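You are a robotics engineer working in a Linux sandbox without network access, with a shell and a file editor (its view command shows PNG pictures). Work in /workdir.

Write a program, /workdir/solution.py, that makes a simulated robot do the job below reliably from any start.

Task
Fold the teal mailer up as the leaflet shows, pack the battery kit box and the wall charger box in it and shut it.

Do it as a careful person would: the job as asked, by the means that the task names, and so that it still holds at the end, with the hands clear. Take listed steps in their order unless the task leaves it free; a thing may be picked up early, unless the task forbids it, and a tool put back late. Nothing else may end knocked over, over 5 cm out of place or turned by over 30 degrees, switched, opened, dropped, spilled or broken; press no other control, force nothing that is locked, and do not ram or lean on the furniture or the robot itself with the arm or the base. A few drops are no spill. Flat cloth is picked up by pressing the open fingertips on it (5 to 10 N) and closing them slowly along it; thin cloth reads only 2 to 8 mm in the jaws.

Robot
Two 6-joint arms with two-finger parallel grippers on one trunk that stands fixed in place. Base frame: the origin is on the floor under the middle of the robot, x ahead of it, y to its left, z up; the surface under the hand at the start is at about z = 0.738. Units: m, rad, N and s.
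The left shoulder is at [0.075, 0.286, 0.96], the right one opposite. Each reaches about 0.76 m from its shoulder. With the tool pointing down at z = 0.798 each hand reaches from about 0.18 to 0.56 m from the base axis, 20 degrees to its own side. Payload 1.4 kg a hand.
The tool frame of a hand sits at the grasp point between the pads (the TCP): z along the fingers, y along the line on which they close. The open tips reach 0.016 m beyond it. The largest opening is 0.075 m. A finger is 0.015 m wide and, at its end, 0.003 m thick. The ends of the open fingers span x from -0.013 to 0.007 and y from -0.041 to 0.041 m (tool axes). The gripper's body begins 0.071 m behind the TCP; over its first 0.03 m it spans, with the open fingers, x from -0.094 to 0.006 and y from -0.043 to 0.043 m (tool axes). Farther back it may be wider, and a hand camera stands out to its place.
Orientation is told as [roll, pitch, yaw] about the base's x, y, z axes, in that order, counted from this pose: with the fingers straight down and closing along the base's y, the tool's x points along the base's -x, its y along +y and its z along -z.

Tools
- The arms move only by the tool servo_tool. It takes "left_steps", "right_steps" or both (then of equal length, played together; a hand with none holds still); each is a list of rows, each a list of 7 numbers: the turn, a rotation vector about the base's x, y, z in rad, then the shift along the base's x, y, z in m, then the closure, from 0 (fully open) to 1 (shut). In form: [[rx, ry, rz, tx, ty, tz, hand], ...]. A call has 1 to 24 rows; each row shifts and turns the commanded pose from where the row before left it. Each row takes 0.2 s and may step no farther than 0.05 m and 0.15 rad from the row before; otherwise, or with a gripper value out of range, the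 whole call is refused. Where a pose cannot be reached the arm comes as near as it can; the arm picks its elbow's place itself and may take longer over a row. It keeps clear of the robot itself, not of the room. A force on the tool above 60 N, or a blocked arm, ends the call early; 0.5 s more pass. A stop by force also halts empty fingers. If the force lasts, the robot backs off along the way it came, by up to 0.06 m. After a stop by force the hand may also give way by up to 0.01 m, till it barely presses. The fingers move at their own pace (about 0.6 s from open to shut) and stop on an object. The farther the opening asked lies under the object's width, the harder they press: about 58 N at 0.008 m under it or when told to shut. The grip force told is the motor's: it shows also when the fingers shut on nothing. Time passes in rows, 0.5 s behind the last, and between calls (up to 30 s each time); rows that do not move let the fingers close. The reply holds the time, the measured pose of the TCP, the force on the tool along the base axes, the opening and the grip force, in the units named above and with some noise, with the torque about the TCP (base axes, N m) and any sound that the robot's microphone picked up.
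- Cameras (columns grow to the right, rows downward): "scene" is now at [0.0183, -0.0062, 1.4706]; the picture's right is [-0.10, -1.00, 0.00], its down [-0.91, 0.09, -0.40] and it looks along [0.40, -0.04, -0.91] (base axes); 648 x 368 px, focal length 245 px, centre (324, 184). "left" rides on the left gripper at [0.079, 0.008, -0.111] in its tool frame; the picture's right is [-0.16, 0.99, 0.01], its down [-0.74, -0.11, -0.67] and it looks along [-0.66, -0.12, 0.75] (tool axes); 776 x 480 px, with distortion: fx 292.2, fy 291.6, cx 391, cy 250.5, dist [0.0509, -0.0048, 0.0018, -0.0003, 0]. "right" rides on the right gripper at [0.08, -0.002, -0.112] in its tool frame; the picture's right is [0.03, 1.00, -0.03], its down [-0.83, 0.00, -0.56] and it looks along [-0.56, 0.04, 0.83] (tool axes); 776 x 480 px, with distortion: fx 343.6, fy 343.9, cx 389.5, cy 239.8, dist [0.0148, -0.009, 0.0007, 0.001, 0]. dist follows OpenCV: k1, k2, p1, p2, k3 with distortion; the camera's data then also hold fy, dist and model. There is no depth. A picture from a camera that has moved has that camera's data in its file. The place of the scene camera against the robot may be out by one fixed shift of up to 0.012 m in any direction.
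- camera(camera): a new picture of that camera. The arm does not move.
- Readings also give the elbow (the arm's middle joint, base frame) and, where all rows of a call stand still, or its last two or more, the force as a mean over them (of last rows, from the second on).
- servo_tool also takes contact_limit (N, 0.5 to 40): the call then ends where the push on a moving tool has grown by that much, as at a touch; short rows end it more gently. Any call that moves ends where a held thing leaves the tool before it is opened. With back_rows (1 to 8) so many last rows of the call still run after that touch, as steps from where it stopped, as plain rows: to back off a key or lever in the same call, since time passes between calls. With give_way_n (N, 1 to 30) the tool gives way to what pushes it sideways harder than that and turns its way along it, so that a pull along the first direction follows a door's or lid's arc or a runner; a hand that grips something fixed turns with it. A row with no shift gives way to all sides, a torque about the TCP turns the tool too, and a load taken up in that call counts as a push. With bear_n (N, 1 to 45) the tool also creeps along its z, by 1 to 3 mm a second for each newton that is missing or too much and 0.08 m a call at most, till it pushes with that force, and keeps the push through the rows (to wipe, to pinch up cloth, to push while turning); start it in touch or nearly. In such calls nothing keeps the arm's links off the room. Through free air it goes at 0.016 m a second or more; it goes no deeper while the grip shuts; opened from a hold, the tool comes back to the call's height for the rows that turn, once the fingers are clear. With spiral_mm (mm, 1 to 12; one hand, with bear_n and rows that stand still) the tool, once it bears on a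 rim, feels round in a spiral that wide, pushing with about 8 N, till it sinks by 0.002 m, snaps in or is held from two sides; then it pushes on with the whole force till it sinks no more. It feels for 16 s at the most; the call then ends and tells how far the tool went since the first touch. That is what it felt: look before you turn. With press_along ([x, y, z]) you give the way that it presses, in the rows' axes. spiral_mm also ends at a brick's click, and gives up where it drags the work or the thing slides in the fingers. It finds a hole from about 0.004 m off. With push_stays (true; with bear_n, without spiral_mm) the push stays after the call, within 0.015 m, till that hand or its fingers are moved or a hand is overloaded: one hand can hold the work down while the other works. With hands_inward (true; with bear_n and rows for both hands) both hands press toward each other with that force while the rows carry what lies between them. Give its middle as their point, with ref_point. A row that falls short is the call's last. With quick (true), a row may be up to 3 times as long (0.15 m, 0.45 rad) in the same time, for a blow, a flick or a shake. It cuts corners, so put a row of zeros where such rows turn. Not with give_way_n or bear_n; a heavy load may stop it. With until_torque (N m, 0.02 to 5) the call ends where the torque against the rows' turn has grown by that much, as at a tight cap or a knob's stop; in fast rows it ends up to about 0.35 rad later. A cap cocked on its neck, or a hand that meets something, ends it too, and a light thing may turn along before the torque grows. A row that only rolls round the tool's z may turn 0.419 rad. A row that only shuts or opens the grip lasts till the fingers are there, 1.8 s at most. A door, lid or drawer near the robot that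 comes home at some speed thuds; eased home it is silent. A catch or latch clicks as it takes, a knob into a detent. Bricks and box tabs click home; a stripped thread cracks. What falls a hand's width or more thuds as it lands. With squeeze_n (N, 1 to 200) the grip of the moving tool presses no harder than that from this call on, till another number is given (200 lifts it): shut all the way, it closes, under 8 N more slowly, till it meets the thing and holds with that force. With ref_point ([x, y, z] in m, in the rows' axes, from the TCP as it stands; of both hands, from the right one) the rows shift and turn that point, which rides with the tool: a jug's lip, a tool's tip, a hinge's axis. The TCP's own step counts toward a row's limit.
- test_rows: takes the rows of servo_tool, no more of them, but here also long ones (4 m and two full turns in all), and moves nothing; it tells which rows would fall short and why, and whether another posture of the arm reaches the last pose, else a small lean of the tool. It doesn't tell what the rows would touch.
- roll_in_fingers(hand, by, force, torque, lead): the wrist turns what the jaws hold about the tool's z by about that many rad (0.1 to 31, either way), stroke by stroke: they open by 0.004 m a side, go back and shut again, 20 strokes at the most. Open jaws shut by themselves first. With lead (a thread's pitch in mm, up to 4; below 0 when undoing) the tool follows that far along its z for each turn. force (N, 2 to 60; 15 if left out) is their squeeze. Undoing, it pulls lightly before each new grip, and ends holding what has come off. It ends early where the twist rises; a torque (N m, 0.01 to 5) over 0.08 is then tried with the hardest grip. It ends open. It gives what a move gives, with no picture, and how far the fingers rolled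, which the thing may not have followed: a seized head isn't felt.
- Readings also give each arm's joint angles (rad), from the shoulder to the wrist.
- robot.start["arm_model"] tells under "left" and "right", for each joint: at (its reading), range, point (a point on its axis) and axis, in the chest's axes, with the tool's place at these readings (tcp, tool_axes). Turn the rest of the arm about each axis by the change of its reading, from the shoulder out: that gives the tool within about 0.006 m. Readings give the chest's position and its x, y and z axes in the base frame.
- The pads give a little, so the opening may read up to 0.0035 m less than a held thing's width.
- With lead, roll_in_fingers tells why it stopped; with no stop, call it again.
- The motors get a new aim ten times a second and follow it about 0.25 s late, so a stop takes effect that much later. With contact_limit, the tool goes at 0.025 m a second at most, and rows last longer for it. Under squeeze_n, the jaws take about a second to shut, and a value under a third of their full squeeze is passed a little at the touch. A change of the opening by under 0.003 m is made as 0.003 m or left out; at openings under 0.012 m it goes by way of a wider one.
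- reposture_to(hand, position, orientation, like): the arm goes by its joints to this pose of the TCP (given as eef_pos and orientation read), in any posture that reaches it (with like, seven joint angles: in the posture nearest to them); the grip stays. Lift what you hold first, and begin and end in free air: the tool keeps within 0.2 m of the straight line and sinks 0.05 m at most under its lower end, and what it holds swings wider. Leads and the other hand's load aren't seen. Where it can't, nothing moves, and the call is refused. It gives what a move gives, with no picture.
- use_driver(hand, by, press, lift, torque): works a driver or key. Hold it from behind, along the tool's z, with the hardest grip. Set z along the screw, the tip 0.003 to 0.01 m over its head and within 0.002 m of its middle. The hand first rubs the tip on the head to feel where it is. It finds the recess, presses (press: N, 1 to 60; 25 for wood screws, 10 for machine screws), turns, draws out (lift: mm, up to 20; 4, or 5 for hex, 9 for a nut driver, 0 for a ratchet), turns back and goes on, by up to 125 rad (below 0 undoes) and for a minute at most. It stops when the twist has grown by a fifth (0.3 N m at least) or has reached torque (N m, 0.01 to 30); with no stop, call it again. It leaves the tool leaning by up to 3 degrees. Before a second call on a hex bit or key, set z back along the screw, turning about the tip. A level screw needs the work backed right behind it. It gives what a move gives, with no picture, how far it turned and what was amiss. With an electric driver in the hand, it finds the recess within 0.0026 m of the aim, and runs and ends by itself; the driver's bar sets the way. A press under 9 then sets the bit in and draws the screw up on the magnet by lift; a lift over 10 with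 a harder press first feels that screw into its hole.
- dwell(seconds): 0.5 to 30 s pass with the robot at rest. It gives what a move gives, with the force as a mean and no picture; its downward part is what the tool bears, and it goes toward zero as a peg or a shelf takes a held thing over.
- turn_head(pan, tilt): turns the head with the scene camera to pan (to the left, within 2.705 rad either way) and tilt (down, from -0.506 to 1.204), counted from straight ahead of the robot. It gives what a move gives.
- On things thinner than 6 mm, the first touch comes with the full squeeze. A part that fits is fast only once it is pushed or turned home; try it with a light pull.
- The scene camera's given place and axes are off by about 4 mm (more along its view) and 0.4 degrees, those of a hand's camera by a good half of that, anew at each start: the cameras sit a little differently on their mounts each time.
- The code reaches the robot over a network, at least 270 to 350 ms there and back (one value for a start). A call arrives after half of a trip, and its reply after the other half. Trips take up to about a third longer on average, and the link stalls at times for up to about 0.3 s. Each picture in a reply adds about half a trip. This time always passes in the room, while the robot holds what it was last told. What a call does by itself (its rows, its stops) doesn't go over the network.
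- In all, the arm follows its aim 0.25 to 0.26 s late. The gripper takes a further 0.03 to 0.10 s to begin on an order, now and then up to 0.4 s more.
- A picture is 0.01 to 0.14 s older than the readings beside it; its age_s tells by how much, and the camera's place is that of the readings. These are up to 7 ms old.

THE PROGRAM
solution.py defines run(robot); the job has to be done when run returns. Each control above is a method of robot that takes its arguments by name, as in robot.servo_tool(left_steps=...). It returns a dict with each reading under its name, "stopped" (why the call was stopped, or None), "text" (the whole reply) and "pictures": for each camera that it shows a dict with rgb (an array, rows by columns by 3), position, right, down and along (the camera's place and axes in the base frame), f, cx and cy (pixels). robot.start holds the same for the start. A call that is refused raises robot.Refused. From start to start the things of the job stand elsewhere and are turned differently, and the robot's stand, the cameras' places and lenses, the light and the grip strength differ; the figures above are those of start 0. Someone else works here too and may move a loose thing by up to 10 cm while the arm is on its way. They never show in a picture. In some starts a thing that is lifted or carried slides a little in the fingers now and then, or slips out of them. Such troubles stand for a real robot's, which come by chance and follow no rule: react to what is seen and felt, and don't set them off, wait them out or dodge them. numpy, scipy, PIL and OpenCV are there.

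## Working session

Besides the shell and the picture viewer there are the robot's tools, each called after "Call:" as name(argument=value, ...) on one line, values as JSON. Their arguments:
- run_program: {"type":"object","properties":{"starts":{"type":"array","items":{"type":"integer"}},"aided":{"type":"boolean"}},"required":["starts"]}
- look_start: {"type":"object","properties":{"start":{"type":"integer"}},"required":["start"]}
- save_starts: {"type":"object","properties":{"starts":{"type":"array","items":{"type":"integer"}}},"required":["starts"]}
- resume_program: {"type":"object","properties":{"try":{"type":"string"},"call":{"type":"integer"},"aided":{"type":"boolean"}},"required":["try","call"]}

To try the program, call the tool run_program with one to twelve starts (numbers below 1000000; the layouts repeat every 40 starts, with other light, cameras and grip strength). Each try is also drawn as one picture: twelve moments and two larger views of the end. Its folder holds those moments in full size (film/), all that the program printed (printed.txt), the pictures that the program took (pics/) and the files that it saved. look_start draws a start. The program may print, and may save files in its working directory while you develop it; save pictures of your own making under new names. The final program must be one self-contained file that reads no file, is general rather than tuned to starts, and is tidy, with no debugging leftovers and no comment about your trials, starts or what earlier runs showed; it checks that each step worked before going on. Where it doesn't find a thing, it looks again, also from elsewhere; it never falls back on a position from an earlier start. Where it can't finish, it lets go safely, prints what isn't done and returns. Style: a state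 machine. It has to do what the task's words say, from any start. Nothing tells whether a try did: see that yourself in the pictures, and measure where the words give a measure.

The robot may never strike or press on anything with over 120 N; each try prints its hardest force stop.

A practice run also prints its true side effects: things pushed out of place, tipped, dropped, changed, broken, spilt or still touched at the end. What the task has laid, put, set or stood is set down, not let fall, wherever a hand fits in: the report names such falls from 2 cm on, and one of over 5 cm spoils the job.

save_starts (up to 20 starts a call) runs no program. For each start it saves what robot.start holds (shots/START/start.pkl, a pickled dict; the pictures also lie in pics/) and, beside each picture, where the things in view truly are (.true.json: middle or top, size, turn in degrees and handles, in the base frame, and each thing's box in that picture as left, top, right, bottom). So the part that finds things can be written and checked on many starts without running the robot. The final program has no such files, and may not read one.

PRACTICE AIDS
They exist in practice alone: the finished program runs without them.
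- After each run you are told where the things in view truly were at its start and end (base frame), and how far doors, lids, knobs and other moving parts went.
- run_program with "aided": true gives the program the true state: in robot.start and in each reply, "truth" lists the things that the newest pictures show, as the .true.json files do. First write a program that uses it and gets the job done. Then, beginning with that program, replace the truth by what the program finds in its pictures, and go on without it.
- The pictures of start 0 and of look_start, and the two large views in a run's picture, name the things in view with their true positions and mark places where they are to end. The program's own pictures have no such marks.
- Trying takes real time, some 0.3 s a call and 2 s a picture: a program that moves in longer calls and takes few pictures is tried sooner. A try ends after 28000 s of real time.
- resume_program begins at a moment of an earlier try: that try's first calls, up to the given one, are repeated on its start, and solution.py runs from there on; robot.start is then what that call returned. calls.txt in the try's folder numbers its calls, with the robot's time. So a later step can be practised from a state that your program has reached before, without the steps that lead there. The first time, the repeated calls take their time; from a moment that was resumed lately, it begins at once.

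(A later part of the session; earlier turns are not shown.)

```bash
cd /workdir && ls && wc -l src/*.py && cat mk.sh && cat src/a_math.py src/b_arm.py
```

```text
__pycache__
dry.py
ed.py
exp
lib.py
mk.sh
mont.py
old
pics
reach.py
runs
shots
solution.py
src
start0
summ.py
tmp
top.py
tune.py
   87 src/a_math.py
  259 src/b_arm.py
   63 src/c_vision.py
  125 src/d_blank.py
  195 src/e_rig.py
  152 src/f_track.py
  174 src/g_plan.py
  334 src/h_folds.py
  152 src/m_job.py
  110 src/z_dev.py
 1651 total
cat src/[a-y]_*.py src/z_dev.py $1 > solution.py; python3 -m py_compile solution.py
import heapq
import re
from dataclasses import dataclass, replace
from functools import lru_cache, partial

import cv2
import numpy as np
from scipy.linalg import block_diag
from scipy.spatial.distance import cdist
from scipy.spatial.transform import Rotation

HANDS = ("left", "right")
SIDE = {"left": 1, "right": -1}
OTHER = {"left": "right", "right": "left"}
MM = 1e-3
DEG = np.pi / 180
EX, EY, EZ = np.eye(3)


# ---------------------------------------------------------------- geometry

def unit(v):
    v = np.asarray(v, float)
    return v / (np.linalg.norm(v, axis=-1, keepdims=True) + 1e-12)


def cross(a, b):
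    a, b = np.asarray(a), np.asarray(b)
    return a[..., [1, 2, 0]] * b[..., [2, 0, 1]] - a[..., [2, 0, 1]] * b[..., [1, 2, 0]]


def dot(a, b):
    return (a * b).sum(-1)


def rotv(v):
    v = np.asarray(v, float)
    angle = np.sqrt(v @ v)
    if angle < 1e-12:
        return np.eye(3)
    x, y, z = v / angle
    k = np.array([[0, -z, y], [z, 0, -x], [-y, x, 0]])
    return np.eye(3) + np.sin(angle) * k + (1 - np.cos(angle)) * (k @ k)


def logr(rot):
    axis = np.array([rot[2, 1] - rot[1, 2], rot[0, 2] - rot[2, 0], rot[1, 0] - rot[0, 1]]) / 2
    sine, cosine = np.sqrt(axis @ axis), (rot.trace() - 1) / 2
    if cosine < -0.9:
        return Rotation.from_matrix(rot).as_rotvec()
    return axis * (np.arctan2(sine, cosine) / sine if sine > 1e-9 else 1.0)


def turn_about(axis, a, b):
    """The angle about the axis that leads from direction a to direction b."""
    return np.arctan2(cross(a, b) @ axis, a @ b - (a @ axis) * (b @ axis))


def pose(p=(0, 0, 0), rot=None):
    t = np.eye(4)
    t[:3, 3] = p
    if rot is not None:
        t[:3, :3] = rot
    return t


def inv(t):
    return pose(-t[:3, :3].T @ t[:3, 3], t[:3, :3].T)


def apply(t, points):
    return np.asarray(points, float) @ t[:3, :3].T + t[:3, 3]


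def gap(a, b):
    """Shift and turn that lead from pose a to pose b."""
    return b[:3, 3] - a[:3, 3], logr(b[:3, :3] @ a[:3, :3].T)


def blend(a, b, u):
    shift, turn = gap(a, b)
    return pose(a[:3, 3] + u * shift, rotv(u * turn) @ a[:3, :3])


def wrap(angle, period=2 * np.pi):
    return (angle + period / 2) % period - period / 2


# ---------------------------------------------------------------- arms

JOINTS = [0, 1, 3, 4, 5, 6]
TOOL_DOWN = np.diag([-1.0, 1.0, -1.0])
TIP = pose([0, 0, 0.016])
WIDE = 75.0
EASY = np.array([0.16, 0.16, 0.43, 0.16, 0.3, 0.16])
STIFFNESS = np.array([80.0, 80, 80, 10, 10, 10])

# An arm's errors: joint zeros, base pose, sag under load, link lengths, play, camera mount.
ZERO, BASE, SAG, LENGTH, PLAY, MOUNT = (slice(0, 6), slice(6, 12), slice(12, 18), slice(18, 21),
                                        slice(21, 27), slice(27, 33))
ERROR_MEAN = np.r_[np.zeros(12), 0, 0.001, 0.0005, 0.007, 0.007, 0.005, np.zeros(3), np.full(6, -0.0015),
                   np.zeros(6)]
ERROR_SPREAD = np.r_[0.02, 0.02, 0.02, 0.05, 0.04, 0.04, np.full(3, 0.012), np.full(3, 0.015),
                     1e-6, 0.001, 0.002, 0.005, 0.005, 0.005, np.full(3, 0.005), np.full(6, 0.0012),
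                     0.002, 0.002, 0.003, np.full(3, 0.004)]


def finger_balls():
    """Balls (x, y, z, radius) that fill one shut finger, in the fingertip's frame."""
    balls = []
    for depth in (1, 4, 7, 11, 16, 22, 29, 37, 46, 56, 67, 78):
        thick = np.interp(depth, [0, 20, 50, 70], [2, 7.5, 21, 29])
        back = np.interp(depth, [0, 51, 62, 70], [-7, -50, -68, -92])
        radius = min(thick / 2, 6)
        for x in np.linspace(6 - radius, back + radius, 3 + depth // 12):
            balls += [(x, y, -depth, radius) for y in {radius, thick - radius}]
    return np.array(balls) * MM


FINGER = finger_balls()
PALM = np.array([(x, y, -97, 11) for x in np.linspace(-83, -5, 5) for y in np.linspace(-37, 37, 5)]
                + [(-44, 0, z, 30) for z in range(-125, -190, -15)] + [(-80, 0, -114, 17)]) * MM
DECK = np.array([[-0.2, -0.45, 0.795], [0.15, 0.45, 0.855]])


def fingers(opening):
    finger = FINGER + [0, opening / 2 * MM, 0, 0]
    return np.vstack([finger, finger * [1, -1, 1, 1]])


def carry(t, balls):
    return np.c_[apply(t, balls[:, :3]), balls[:, 3]]


def ball_gap(a, b):
    return (cdist(a[:, :3], b[:, :3]) - a[:, 3:] - b[:, 3]).min()


def block_gap(balls, low, high):
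    outside = np.maximum(low - balls[:, :3], balls[:, :3] - high)
    return (np.linalg.norm(np.maximum(outside, 0), axis=1) + np.minimum(outside.max(1), 0) - balls[:, 3]).min()


def deck_gap(balls):
    return block_gap(balls, *DECK)


def read_pose(reply, hand):
    turn = Rotation.from_euler("xyz", reply[hand + "_orientation"]).as_matrix()
    return pose(reply[hand + "_eef_pos"], turn @ TOOL_DOWN)


class Arm:
    """Kinematics of one arm, what is known of its errors, and how its soft joints trail their aim."""

    def __init__(self, start, hand):
        model = start["arm_model"][hand]
        self.hand = hand
        chest = np.round(start["chest position"], 3)
        self.q0 = np.array(model["at"])[JOINTS]
        self.points = np.array(model["point"])[JOINTS] + chest
        self.axes = unit(np.array(model["axis"])[JOINTS])
        self.low, self.high = np.array(model["range"])[JOINTS].T
        self.tcp0 = pose(model["tcp"] + chest, Rotation.from_matrix(np.array(model["tool_axes"]).T).as_matrix())
        self.mount = inv(read_pose(start, hand)) @ picture_pose(start["pictures"][hand])
        self.errors = ERROR_MEAN.copy()
        self.sightings = []
        self.q = self.q0.copy()
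        self.goal_q = self.q0.copy()
        self.aim_q = self.q0.copy()
        self.aim = self.tcp0.copy()
        self.aim_known = True
        self.way = np.zeros(6)
        self.trim = np.zeros(6)
        self.push = np.zeros(3)
        self.push_at = np.zeros(3)
        self.opening = WIDE
        self.cargo = None
        # The lag of each joint is linear in (1, load, way, way * |load|).
        self.lag = np.zeros((6, 4))
        self.lag[:, 2] = [0.006, 0.008, 0.008, 0.018, 0.014, 0.012]
        self.lag[1:3, 3] = 0.0013
        spread = [[0.004, 1e-6, 0.004, 1e-6]] + [[0.004, 0.001, 0.004, 0.0007]] * 2 + [[0.005, 0.01, 0.007, 0.01]] * 3
        self.lag_cov = np.array([np.diag(s) ** 2 for s in spread])
        self.take(start)
        aside = pose([0.27, SIDE[hand] * 0.5, 0.96], attitude(SIDE[hand] * 20, 10))
        self.rest = self.reach(aside)[0]

    def take(self, reply):
        rough = np.array(reply[self.hand + "_joint angles"])[JOINTS]
        tcp, jac = self.jacobian(rough)
        shift, turn = gap(tcp, read_pose(reply, self.hand))
        weight = np.r_[np.full(3, 1 / 0.0001), np.full(3, 1 / 0.0005)]
        rows = np.vstack([jac * weight[:, None], np.eye(6) / 0.001])
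        self.q = rough + np.linalg.lstsq(rows, np.r_[np.r_[shift, turn] * weight, np.zeros(6)], rcond=None)[0]
        self.force = np.array(reply.get(self.hand + "_mean force", reply[self.hand + "_force"]))
        self.width = reply[self.hand + "_width"]

    def chain(self, q):
        rot, shift = np.eye(3), np.zeros(3)
        points, axes = np.zeros((6, 3)), np.zeros((6, 3))
        for j in range(6):
            points[j], axes[j] = rot @ self.points[j] + shift, rot @ self.axes[j]
            rot = rot @ rotv(self.axes[j] * (q[j] - self.q0[j]))
            shift = points[j] - rot @ self.points[j]
        return pose(shift, rot) @ self.tcp0, points, axes

    def jacobian(self, q):
        tcp, points, axes = self.chain(q)
        return tcp, np.vstack([cross(axes, tcp[:3, 3] - points).T, axes.T])

    def load(self, q, push=(0, 0, 0)):
        """The torque at each joint of the arm's own weight and of a push with the fingertips."""
        tcp, p, axes = self.chain(q)
        mass = np.array([0, 1.5, 1.0, 0.45, 0.4, 0.75])
        centre = np.array([p[0], (p[1] + p[2]) / 2, (p[2] + p[3]) / 2, p[4], p[5], apply(tcp, [-0.035, 0, -0.09])])
        moment = np.cumsum((mass[:, None] * centre)[::-1], 0)[::-1] - np.cumsum(mass[::-1])[::-1, None] * p
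        weight = 9.81 * (moment[:, 0] * axes[:, 1] - moment[:, 1] * axes[:, 0])
        return weight - cross(axes, apply(tcp @ TIP, self.push_at) - p) @ push

    def true_tcp(self, q, way, errors=None, load=None):
        e = self.errors if errors is None else errors
        load = self.load(q, self.push) if load is None else load
        tcp, p, _ = self.chain(q + e[ZERO] + e[SAG] * load + e[PLAY] * way)
        tcp[:3, 3] += e[LENGTH] @ (p[[2, 3, 5]] - p[[1, 2, 3]]) - self.points[0]
        return pose(self.points[0] + e[BASE][:3], rotv(e[BASE][3:])) @ tcp

    def true_camera(self, q, way, errors=None, load=None):
        e = self.errors if errors is None else errors
        return self.true_tcp(q, way, e, load) @ self.mount @ pose(e[MOUNT][:3], rotv(e[MOUNT][3:]))

    @property
    def tip(self):
        return self.true_tcp(self.q, self.way) @ TIP

    @property
    def goal(self):
        return self.true_tcp(self.goal_q, self.way) @ TIP

    def hand_balls(self, opening):
        """Balls that fill the gripper and its camera, in the fingertips' frame."""
        case = self.mount[:3, 3] - TIP[:3, 3] - 0.011 * self.mount[:3, 2]
        stalk = np.linspace([*case, 0.006], [-0.02, 0, case[2], 0.006], 9)
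        return np.vstack([fingers(opening), PALM, stalk, [(*case, 0.017)]])

    def balls(self, q, opening, push=None, at=(0, 0, 0)):
        """Balls that fill the arm from the elbow on; with a push, where the robot takes its aim for that to lie."""
        tcp, p, axes = self.chain(q + (self.errors[ZERO] if push is None else self.lead(q, push, at)))
        wrist = unit(p[4] - p[5] + 0.0353 * tcp[:3, 2])
        links = [(*(p[4] + u * wrist), 0.032) for u in (0.012, 0.036)]
        links += [(*(p[3] + u * axes[3]), 0.034) for u in (-0.012, 0.012)] + [(*(p[3] + p[4]) / 2, 0.03)]
        links = np.vstack([links, np.linspace([*p[2], 0.06], [*p[3], 0.03], 9)[:-1]])
        true = self.true_tcp(q, self.way) if push is None else tcp
        return np.vstack([carry(true @ TIP, self.hand_balls(opening)), carry(true @ inv(tcp), links)])

    def solve(self, target, q, forward=None, margin=0.05):
        """Joint angles near q that bring the fingertips to the target, and by how much they miss it."""
        forward = forward or (lambda q: self.true_tcp(q, self.way) @ TIP)
        last = np.inf
        for k in range(25):
            shift, turn = gap(forward(q), target)
            miss = np.r_[shift, 0.2 * turn]
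            if miss @ miss < 1e-9 or (k > 5 and abs(miss @ miss - last) < 0.02 * last):
                break
            last = miss @ miss
            jac = self.jacobian(q)[1] * np.r_[1, 1, 1, 0.2, 0.2, 0.2][:, None]
            step = jac.T @ np.linalg.solve(jac @ jac.T + 2e-5 * np.eye(6), miss)
            q = np.clip(q + step * min(1, 0.4 / np.abs(step).max()), self.low + margin, self.high - margin)
        return q, np.sqrt(miss @ miss)

    def ideal_joints(self, target):
        """The joint angles of a faultless arm without stops for a pose of the fingertips, and how far it falls short."""
        q, p, axes = self.q0.copy(), self.points, self.axes
        centre = p[5] + axes[5] * ((p[4] - p[5]) @ axes[5])
        upper, fore, short = np.linalg.norm([p[2] - p[1], p[3] - p[2], centre - p[3]], axis=1)
        moved = target @ inv(self.tcp0 @ TIP)
        turns = [turn_about(axes[0], centre - p[0], apply(moved, centre) - p[0])]
        back = rotv(-turns[0] * axes[0])
        wrist, rot = p[0] + back @ (apply(moved, centre) - p[0]), back @ moved[:3, :3]
        along = rot @ self.tcp0[:3, 2]
        span = wrist - short * unit(along - (along @ axes[1]) * axes[1]) - p[1]
        bend = np.arccos(np.clip((span @ span - upper ** 2 - fore ** 2) / (2 * upper * fore), -0.99, 0.99))
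        elbow = bend - turn_about(axes[2], p[2] - p[1], p[3] - p[2])
        turns += [turn_about(axes[1], p[2] - p[1] + rotv(elbow * axes[2]) @ (p[3] - p[2]), span), elbow]
        done = rotv(turns[1] * axes[1]) @ rotv(elbow * axes[2])
        for j, was, wanted in ((3, cross(axes[1], self.tcp0[:3, 2]), cross(axes[1], along)), (4, self.tcp0[:3, 2], along),
                               (5, self.tcp0[:3, 0], rot @ self.tcp0[:3, 0])):
            turns.append(turn_about(axes[j], was, done.T @ wanted))
            done = done @ rotv(turns[j] * axes[j])
        middle = (self.low + self.high) / 2
        return middle + wrap(q + turns - middle), max(0, np.linalg.norm(span) - 0.995 * (upper + fore))

    def reach(self, target):
        """Joint angles for a true pose of the fingertips, and how far (about in m) it lies outside easy reach."""
        q = self.ideal_joints(target)[0]
        error = inv(self.true_tcp(q - self.errors[ZERO], self.way) @ TIP) @ self.chain(q)[0] @ TIP
        q, short = self.ideal_joints(target @ error)
        q -= self.errors[ZERO]
        return q, short + 0.05 * (EASY - np.minimum(q - self.low, self.high - q)).max()

    def solve_read(self, target, q):
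        return self.solve(target, q, lambda q: self.chain(q)[0], -0.05)[0]

    def lag_terms(self, q):
        load = self.load(q)
        return np.c_[np.ones(6), load, self.way, self.way * np.abs(load)]

    def lead(self, q, push, at=(0, 0, 0)):
        tcp, points, axes = self.chain(q)
        return cross(axes, apply(tcp @ TIP, at) - points) @ push / STIFFNESS

    def row_to(self, q):
        """The aim and opening for a servo row; the aim leads the joints by their lag, so that they come to rest at q."""
        self.way = np.clip(self.way + (q - self.goal_q) / 0.003, -1, 1)
        self.goal_q = q
        lead = (self.lag_terms(q) * self.lag).sum(1) + self.trim + self.lead(q, self.push, self.push_at)
        self.aim_q = np.clip(q + lead, self.low + 0.01, self.high - 0.01)
        return self.chain(self.aim_q)[0], self.opening

    def learn_lag(self):
        terms = self.lag_terms(self.q)
        for j in np.flatnonzero(np.abs(self.way) > 0.99):
            gain = self.lag_cov[j] @ terms[j]
            gain /= terms[j] @ gain + 0.004 ** 2
            self.lag[j] += gain * np.clip(self.aim_q[j] - self.q[j] - terms[j] @ self.lag[j], -0.03, 0.03)
            self.lag_cov[j] -= np.outer(gain, terms[j] @ self.lag_cov[j])
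            self.lag_cov[j, 0, 0] += 0.0005 ** 2

    def calibrate(self):
        """Fit the arm's errors to the camera poses that its pictures gave."""
        def misfit(errors):
            out = []
            for q, way, load, seen, whiten in self.sightings:
                d = inv(seen) @ self.true_camera(q, way, errors, load)
                out.append(whiten @ np.r_[d[:3, 3], logr(d[:3, :3])])
            return np.array(out)

        for k in range(5):
            now = misfit(self.errors)
            trust = np.repeat(1 / np.sqrt(1 + (now ** 2).mean(1) / (4 if k > 1 else 1e4)), 6)
            slopes = [(misfit(self.errors + 1e-3 * step) - now).ravel() / 1e-3 for step in np.diag(ERROR_SPREAD)]
            rows = np.vstack([np.array(slopes).T * trust[:, None], np.eye(len(ERROR_MEAN))])
            wanted = np.r_[-now.ravel() * trust, (ERROR_MEAN - self.errors) / ERROR_SPREAD]
            self.errors = self.errors + ERROR_SPREAD * np.linalg.lstsq(rows, wanted, rcond=None)[0]
        return np.sqrt((misfit(self.errors) ** 2).mean(1))
```

```bash
cd /workdir && cat src/c_vision.py src/d_blank.py src/e_rig.py
```

```text
# ---------------------------------------------------------------- pictures

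def picture_pose(picture):
    axes = np.array([picture["right"], picture["down"], picture["along"]]).T
    return pose(picture["position"], Rotation.from_matrix(axes).as_matrix())


def sample(image, uv):
    uv = uv.astype(np.float32)
    return cv2.remap(image, uv[..., 0], uv[..., 1], cv2.INTER_LINEAR, borderMode=cv2.BORDER_REPLICATE)


class View:
    """One picture with its camera."""

    def __init__(self, name, picture):
        self.name = name
        self.rgb = np.asarray(picture["rgb"])
        self.size = np.array(self.rgb.shape[1::-1])
        self.focal = np.array([picture["f"], picture.get("fy", picture["f"])])
        self.centre = np.array([picture["cx"], picture["cy"]]) - 0.5
        self.dist = np.array(picture.get("dist", np.zeros(5)), float)
        self.pose = picture_pose(picture)
        self.cov = np.diag(np.repeat([0.0002, 0.0002], 3) ** 2)
        self.free = np.pad(np.ones(self.size[::-1] - 6, np.uint8), 3)
        self.image = cv2.GaussianBlur(self.rgb.astype(np.float32), (0, 0), 0.6 if name == "scene" else 0.8)
        r, g, b = np.moveaxis(self.image, 2, 0)
        self.light = (r + g + b) / 3
        self.chroma = np.minimum(g, b) - r
        self.teal = self.chroma / (self.light + 20)

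    def project(self, points, camera=None):
        camera = self.pose if camera is None else camera
        local = (points - camera[:3, 3]) @ camera[:3, :3]
        depth = np.maximum(local[..., 2], 1e-3)
        x, y = local[..., 0] / depth, local[..., 1] / depth
        r = np.minimum(x * x + y * y, 3.5)
        k1, k2, p1, p2, k3 = self.dist
        scale = 1 + r * (k1 + r * (k2 + r * k3)) + 2 * np.clip(p1 * y + p2 * x, -0.02, 0.02)
        return np.stack([x * scale + p2 * r, y * scale + p1 * r], -1) * self.focal + self.centre

    def rays(self, uv):
        matrix = np.array([[self.focal[0], 0, self.centre[0]], [0, self.focal[1], self.centre[1]], [0, 0, 1]])
        flat = cv2.undistortPoints(np.asarray(uv, float).reshape(-1, 1, 2), matrix, self.dist)[:, 0]
        return np.c_[flat, np.ones(len(flat))] @ self.pose[:3, :3].T

    def on_level(self, uv, z):
        rays = self.rays(uv)
        return self.pose[:3, 3] + rays * ((z - self.pose[2, 3]) / np.minimum(rays[:, 2:], -1e-3))

    def hide(self, balls):
        """Leave out what these balls cover."""
        local = carry(inv(self.pose), balls)
        local = local[local[:, 2] > 0.35 * np.linalg.norm(local[:, :3], axis=1) + 0.01]
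        radii = 2 + (local[:, 3] + 0.02 * local[:, 2]) * self.focal[0] * np.linalg.norm(local[:, :3], axis=1) / local[:, 2] ** 2
        for centre, radius in zip(self.project(local[:, :3], np.eye(4)).astype(int).tolist(), radii):
            cv2.circle(self.free, centre, int(radius), 0, -1)

    def shows(self, uv):
        u, v = np.moveaxis(np.clip(uv + 0.5, 0, self.size - 1).astype(int), -1, 0)
        return self.free[v, u] > 0



# ---------------------------------------------------------------- the mailer

HALF_CARD = 1.5 * MM


def mailer_panels():
    """Name: parent, a point of the crease, the way out from it and the outline, all on the flat blank in mm."""
    def strip(x0, x1, y):
        return [(x0, -y), (x1, -y), (x1, y), (x0, y)]

    flap = [(265.4, 91), (306, 91), (314, 89), (321, 84.5), (326, 78), (327, 70)]
    panels = {"base": (None, (0, 0), (1, 0), strip(-66.4, 66.4, 108.2)),
              "front": ("base", (-66.4, 0), (-1, 0), strip(-135.5, -66.4, 104.9)),
              "back": ("base", (66.4, 0), (1, 0), strip(66.4, 135.6, 104.9)),
              "lid": ("back", (135.6, 0), (1, 0), strip(135.6, 265.4, 96.9)),
              "flap": ("lid", (265.4, 0), (1, 0), flap + [(x, -y) for x, y in flap[::-1]])}
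    ear = [(70, 104.9), (133.3, 104.9), (131, 141), (117.7, 166.4), (74, 166.4), (70.8, 163)]
    wing = [(138, 96.9), (140, 107), (145, 117), (152, 127), (163, 137), (176, 146.5), (192, 156), (238, 156),
            (257, 96.9)]
    for side, s in SIDE.items():
        for name, parent, x, y, outline in (
                ("front ear", "front", -66.4, 104.9, [(-x, y) for x, y in ear]),
                ("back ear", "back", 66.4, 104.9, ear),
                ("wing", "lid", 135.6, 96.9, wing),
                ("outer", "base", 0, 108.2, [(-67.5, 108.2), (67.5, 108.2), (67.5, 177.3), (-67.5, 177.3)]),
                ("top", side + " outer", 0, 177.3, [(-63.5, 177.3), (63.5, 177.3), (63.2, 184.1), (-63.2, 184.1)]),
                ("inner", side + " top", 0, 184.1, [(-63.2, 184.1), (63.2, 184.1), (60.5, 250.3), (-60.5, 250.3)])):
            panels[f"{side} {name}"] = (parent, (x, s * y), (0, s), [(u, s * v) for u, v in outline])
    return panels


class Panel:
    def __init__(self, parent, crease, out, outline):
        self.parent = parent
        self.crease = np.r_[crease, 0] * MM
        self.out = np.r_[out, 0.0]
        self.axis = cross(self.out, EZ)
        corners = np.c_[outline, np.zeros(len(outline))] * MM
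        if cross(corners, np.roll(corners, -1, 0))[:, 2].sum() < 0:
            corners = corners[::-1]
        self.corners = corners
        self.normals = cross(unit(np.roll(corners, -1, 0) - corners), EZ)
        self.sides = np.resize(np.c_[self.normals[:, :2], -(self.normals * corners).sum(1)], (12, 3))


PANELS = {name: Panel(*data) for name, data in mailer_panels().items()}
NAMES = list(PANELS)
SIDES = np.array([panel.sides for panel in PANELS.values()])


class Mailer:
    """The pose of the mailer's base and the angle of each crease in degrees."""

    def __init__(self, place, angles=None):
        self.place = place
        self.angles = dict.fromkeys(NAMES[1:], 0.0) | (angles or {})
        self.frames = {"base": place}
        for name, angle in self.angles.items():
            panel = PANELS[name]
            turn = rotv(angle * DEG * panel.axis)
            self.frames[name] = self.frames[panel.parent] @ pose(panel.crease - turn @ panel.crease, turn)
        self.stack = np.array(list(self.frames.values()))
        self.heading = np.arctan2(-place[0, 1], place[1, 1])
        self.level = rotv(self.heading * EZ)
        self.hinge = apply(place, PANELS["back"].crease)

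    def bent(self, angles, fixed="base"):
        """The mailer with these creases at new angles, while one panel stays where it is."""
        new = Mailer(self.place, self.angles | angles)
        if fixed == "base":
            return new
        return Mailer(self.frames[fixed] @ inv(new.frames[fixed]) @ self.place, new.angles)

    def turned(self, angle):
        return Mailer(pose(self.place[:3, 3], rotv(angle * EZ) @ self.place[:3, :3]), self.angles)

    def lying(self):
        """The mailer with its base turned down onto the table about the back wall's crease."""
        return Mailer(pose(self.hinge, self.level) @ pose(-PANELS["back"].crease), self.angles)

    def point(self, name, x, y, z=0.0):
        """Where the point of a panel is now that lies at x, y, z (mm) on the flat blank."""
        return apply(self.frames[name], np.array([x, y, z]) * MM)

    def vector(self, name, x, y, z):
        return self.frames[name][:3, :3] @ [x, y, z]

    def locate(self, points):
        """For each panel and point: how far it lies beyond the outline, and how high over the middle of the card."""
        local = (points - self.stack[:, None, :3, 3]) @ self.stack[:, :3, :3]
        beyond = (SIDES[..., :2] @ local[..., :2].transpose(0, 2, 1) + SIDES[..., 2:]).max(1)
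        return np.maximum(beyond, 0), local[..., 2]

    def hits(self, eye, points):
        """For each panel and point: how far behind the point the ray from the eye meets the panel, if it does."""
        start, local = ((p - self.stack[:, None, :3, 3]) @ self.stack[:, :3, :3] for p in (eye, points))
        share = start[..., 2] / (start[..., 2] - local[..., 2] + 1e-12)
        met = start[..., :2] + share[..., None] * (local - start)[..., :2]
        inside = (SIDES[..., :2] @ met.transpose(0, 2, 1) + SIDES[..., 2:]).max(1) < 0
        return np.where(inside & (share > 0), (share - 1) * np.linalg.norm(points - eye, axis=1), np.inf)

    def gaps(self, balls):
        beyond, height = self.locate(balls[:, :3])
        return np.hypot(beyond, np.maximum(np.abs(height) - HALF_CARD, 0)) - balls[:, 3]


CARTONS = ("battery kit box", "wall charger box")


@dataclass
class Carton:
    """A box to be packed: the pose of the middle of its underside, with x along its length, and its size."""
    name: str
    place: np.ndarray
    size: np.ndarray

    def gap(self, balls):
        return block_gap(carry(inv(self.place), balls), self.size * [-0.5, -0.5, 0], self.size * [0.5, 0.5, 1])

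    def balls(self):
        radius = self.size[2] / 2
        x, y = self.size[:2] / 2 - 0.7 * radius
        return carry(self.place, np.array([(u, v, radius, radius) for u in np.linspace(-x, x, 6) for v in (-y, 0, y)]))

# ---------------------------------------------------------------- the robot as a whole

class Trouble(Exception):
    """A step did not work out."""


def attitude(heading, tilt=0.0, roll=0.0):
    """A hand's turn, in degrees: its body lies towards the heading from its tips; tilt swings the tips that way."""
    return rotv(heading * DEG * EZ) @ rotv(roll * DEG * EX) @ rotv(-tilt * DEG * EY) @ TOOL_DOWN


@dataclass
class Stop:
    """A pose of the fingertips on a path, the opening (mm) and push (N) there, and what the mailer does then."""
    pose: np.ndarray
    opening: float = 0.0
    force: tuple = (0.0, 0.0, 0.0)
    mailer: Mailer = None
    touch: tuple = ()
    clasp: tuple = ()
    speed: float = 0.08
    pause: int = 0
    exact: bool = False
    tell: bool = False
    held: bool = True
    at: tuple = (0.0, 0.0, 0.0)

    def shifted(self, by, **changes):
        return replace(self, pose=pose(by) @ self.pose, **changes)

    def rows_from(self, last):
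        shift, turn = gap(last.pose, self.pose)
        return 1 + int(max(np.linalg.norm(shift) / (0.2 * self.speed), np.linalg.norm(turn) / min(0.1, 1.5 * self.speed),
                           np.linalg.norm(np.subtract(self.force, last.force)) / 4,
                           abs(self.opening - last.opening) / 8 * (self.speed < 0.07)))


class Rig:
    """Moves the fingertips to true poses and takes pictures."""

    def __init__(self, robot):
        self.robot = robot
        self.arms = {hand: Arm(robot.start, hand) for hand in HANDS}
        self.scene_fix = np.eye(4)
        self.clicks = 0

    def call(self, name, **arguments):
        reply = getattr(self.robot, name)(**arguments)
        for arm in self.arms.values():
            arm.take(reply)
        self.clicks += sum(line.count("click") for line in reply["text"].split("\n") if line.startswith("heard"))
        return reply

    def look(self, name):
        view = View(name, self.robot.camera(camera=name)["pictures"][name])
        if name == "scene":
            view.pose = view.pose @ self.scene_fix
        else:
            arm = self.arms[name]
            arm.q = arm.solve_read(view.pose @ inv(arm.mount), arm.q)
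            view.pose = arm.true_camera(arm.q, arm.way)
            doubt = np.interp(len(arm.sightings), [0, 1, 5, 7], [6, 3.5, 2.5, 1])
            view.cov = np.diag(np.repeat([0.003, 0.012], 3) * doubt) ** 2
        for hand, arm in self.arms.items():
            balls, joints = arm.balls(arm.q, arm.width / MM), arm.chain(arm.q)[1]
            view.hide(balls[:2 * len(FINGER) + 25] if hand == name else balls)
            view.hide(np.linspace([*joints[1], 0.05], [*joints[2], 0.05], 8))
        return view

    def send(self, aims, **options):
        """Send one call's worth of aims. Gives how many are done, and why the call was cut short if it was."""
        rows, ends = {hand: [] for hand in aims}, [0]
        count = len(next(iter(aims.values())))
        for k in range(int(np.ceil(count / np.ceil(count / 22)))):
            gaps = {hand: gap(self.arms[hand].aim, aims[hand][k][0]) for hand in aims}
            pieces = 1 + int(max(max(np.linalg.norm(shift) / 0.048, np.linalg.norm(turn) / 0.145)
                                 for shift, turn in gaps.values()))
            if k and ends[-1] + pieces > 24:
                break
            ends.append(ends[-1] + pieces)
            for hand, (shift, turn) in gaps.items():
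                self.arms[hand].aim, opening = aims[hand][k]
                rows[hand] += [np.r_[turn / pieces, shift / pieces, np.clip(1 - opening / WIDE, 0, 1)].tolist()] * pieces
        reply = self.call("servo_tool", **{hand + "_steps": rows[hand] for hand in aims}, **options)
        why = reply["stopped"] or next((line for line in reply["text"].split("\n") if "out of reach" in line), None)
        if not why:
            return len(ends) - 1, None
        for hand in HANDS if reply["stopped"] else aims:
            self.arms[hand].aim, self.arms[hand].aim_known = read_pose(reply, hand), False
        print("cut", [(h, a.force) for h, a in self.arms.items()])
        row = re.search(r"row (\d+)", why)
        return int(np.searchsorted(ends, int(row[1]) if row else 1)) - 1, why

    def play(self, aims, carrying=False, **options):
        """Go through lists of aims. Card that slips from between the fingers is no reason to stop."""
        slips = 0
        while any(aims.values()):
            done, why = self.send(aims, **options)
            slips += bool(why)
            if why and (carrying or slips > 8 or "left the tool" not in why):
                raise Trouble(why)
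            aims = {hand: rest[done:] for hand, rest in aims.items()}

    def fix_aim(self, hand):
        """After a call that was cut short, tell the robot the hand's aim anew."""
        arm = self.arms[hand]
        turn = Rotation.from_matrix(arm.aim[:3, :3] @ TOOL_DOWN).as_euler("xyz")
        try:
            self.call("reposture_to", hand=hand, position=arm.aim[:3, 3].tolist(), orientation=turn.tolist(),
                      like=np.insert(arm.aim_q, 2, 0).tolist())
            arm.aim_known = True
        except self.robot.Refused as refusal:
            print(refusal)

    def move(self, paths, **options):
        """Lead the fingertips along straight lines through stops; the hands pass their k-th stops together."""
        arms = {hand: self.arms[hand] for hand in paths}
        last = {hand: Stop(arm.goal, arm.opening, arm.push) for hand, arm in arms.items()}
        rows, first = {hand: [] for hand in paths}, {hand: arm.opening for hand, arm in arms.items()}
        for stops in zip(*paths.values()):
            stops = dict(zip(paths, stops))
            count = max(stops[hand].rows_from(last[hand]) for hand in paths)
            for hand, arm in arms.items():
                a, b = last[hand], stops[hand]
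                arm.push_at = b.at
                for u in np.arange(1, count + 1) / count:
                    arm.push = (1 - u) * np.asarray(a.force) + u * np.asarray(b.force)
                    arm.opening = (1 - u) * a.opening + u * b.opening
                    q, miss = arm.solve(blend(a.pose, b.pose, u), arm.goal_q)
                    if miss > 0.004:
                        print("miss", hand, miss, q)
                    rows[hand].append(arm.row_to(q))
                rows[hand] += [arm.row_to(arm.goal_q)] * max(stop.pause for stop in stops.values())
            last = stops
        if any(opening != first[hand] for hand in paths for _, opening in rows[hand]):
            # The fingers answer about a row sooner than the arm.
            for hand in paths:
                aims, openings = zip(*rows[hand])
                rows[hand] = list(zip(aims + aims[-1:], (first[hand],) + openings))
        self.play(rows, **options)

    def settle(self, hands, within=0.0012, tries=3):
        """Trim the aims until the fingertips rest where they should."""
        for _ in range(tries):
            rows = {}
            for hand in hands:
                arm = self.arms[hand]
                if np.linalg.norm(gap(arm.tip, arm.goal)[0]) > within:
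                    goal = arm.goal_q
                    short = goal - arm.q
                    arm.trim += 0.8 * short * (short * arm.way > 0)
                    arm.trim += 0.5 * short * (short * arm.way <= 0)
                    arm.goal_q = goal - short * (np.abs(short) > 0.002)
                    rows[hand] = [arm.row_to(goal)]
            if not rows:
                return
            self.play(rows)

    def press_on(self, hand, within=0.001, tries=4):
        """Push harder until the fingertips have got as far as they should against what resists them."""
        arm = self.arms[hand]
        way = unit(arm.push)
        for _ in range(tries):
            short = gap(arm.tip, arm.goal)[0] @ way
            if short < within:
                return
            stiffness = 1 / (arm.jacobian(arm.goal_q)[1][:3] @ arm.lead(arm.goal_q, way) @ way)
            self.move({hand: [Stop(arm.goal, arm.opening, arm.push + min(3.0, 0.3 + stiffness * short) * way)]})

    def open_to(self, hand, opening, **options):
        if opening != self.arms[hand].opening:
            self.arms[hand].opening = opening
            self.play({hand: [(self.arms[hand].aim, opening)]}, **options)

    def swing(self, routes):
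        """Go by the joints through these lists of joint angles, all hands in the same time."""
        ways, lengths = {}, {}
        for hand, route in routes.items():
            arm = self.arms[hand]
            knots = [arm.goal_q, *route]
            ways[hand] = np.vstack([knots[0]] + [np.linspace(a, b, 9)[1:] for a, b in zip(knots, knots[1:])])
            poses = [arm.chain(q)[0] for q in ways[hand]]
            lengths[hand] = np.cumsum([0] + [max(np.linalg.norm(shift) / 0.04, np.linalg.norm(turn) / 0.13, 1e-6)
                                             for shift, turn in map(gap, poses, poses[1:])])
        sizes = np.r_[0.3, np.ones(int(max(length[-1] for length in lengths.values()))), 0.5, 0.2, 0.06]
        rows = {}
        for hand, length in lengths.items():
            arm, rows[hand] = self.arms[hand], []
            for u in np.cumsum(sizes) / sizes.sum() * length[-1]:
                arm.trim *= 0.7
                rows[hand].append(arm.row_to(np.array([np.interp(u, length, joint) for joint in ways[hand].T])))
        self.play(rows)
        for hand in routes:
            self.arms[hand].learn_lag()
```

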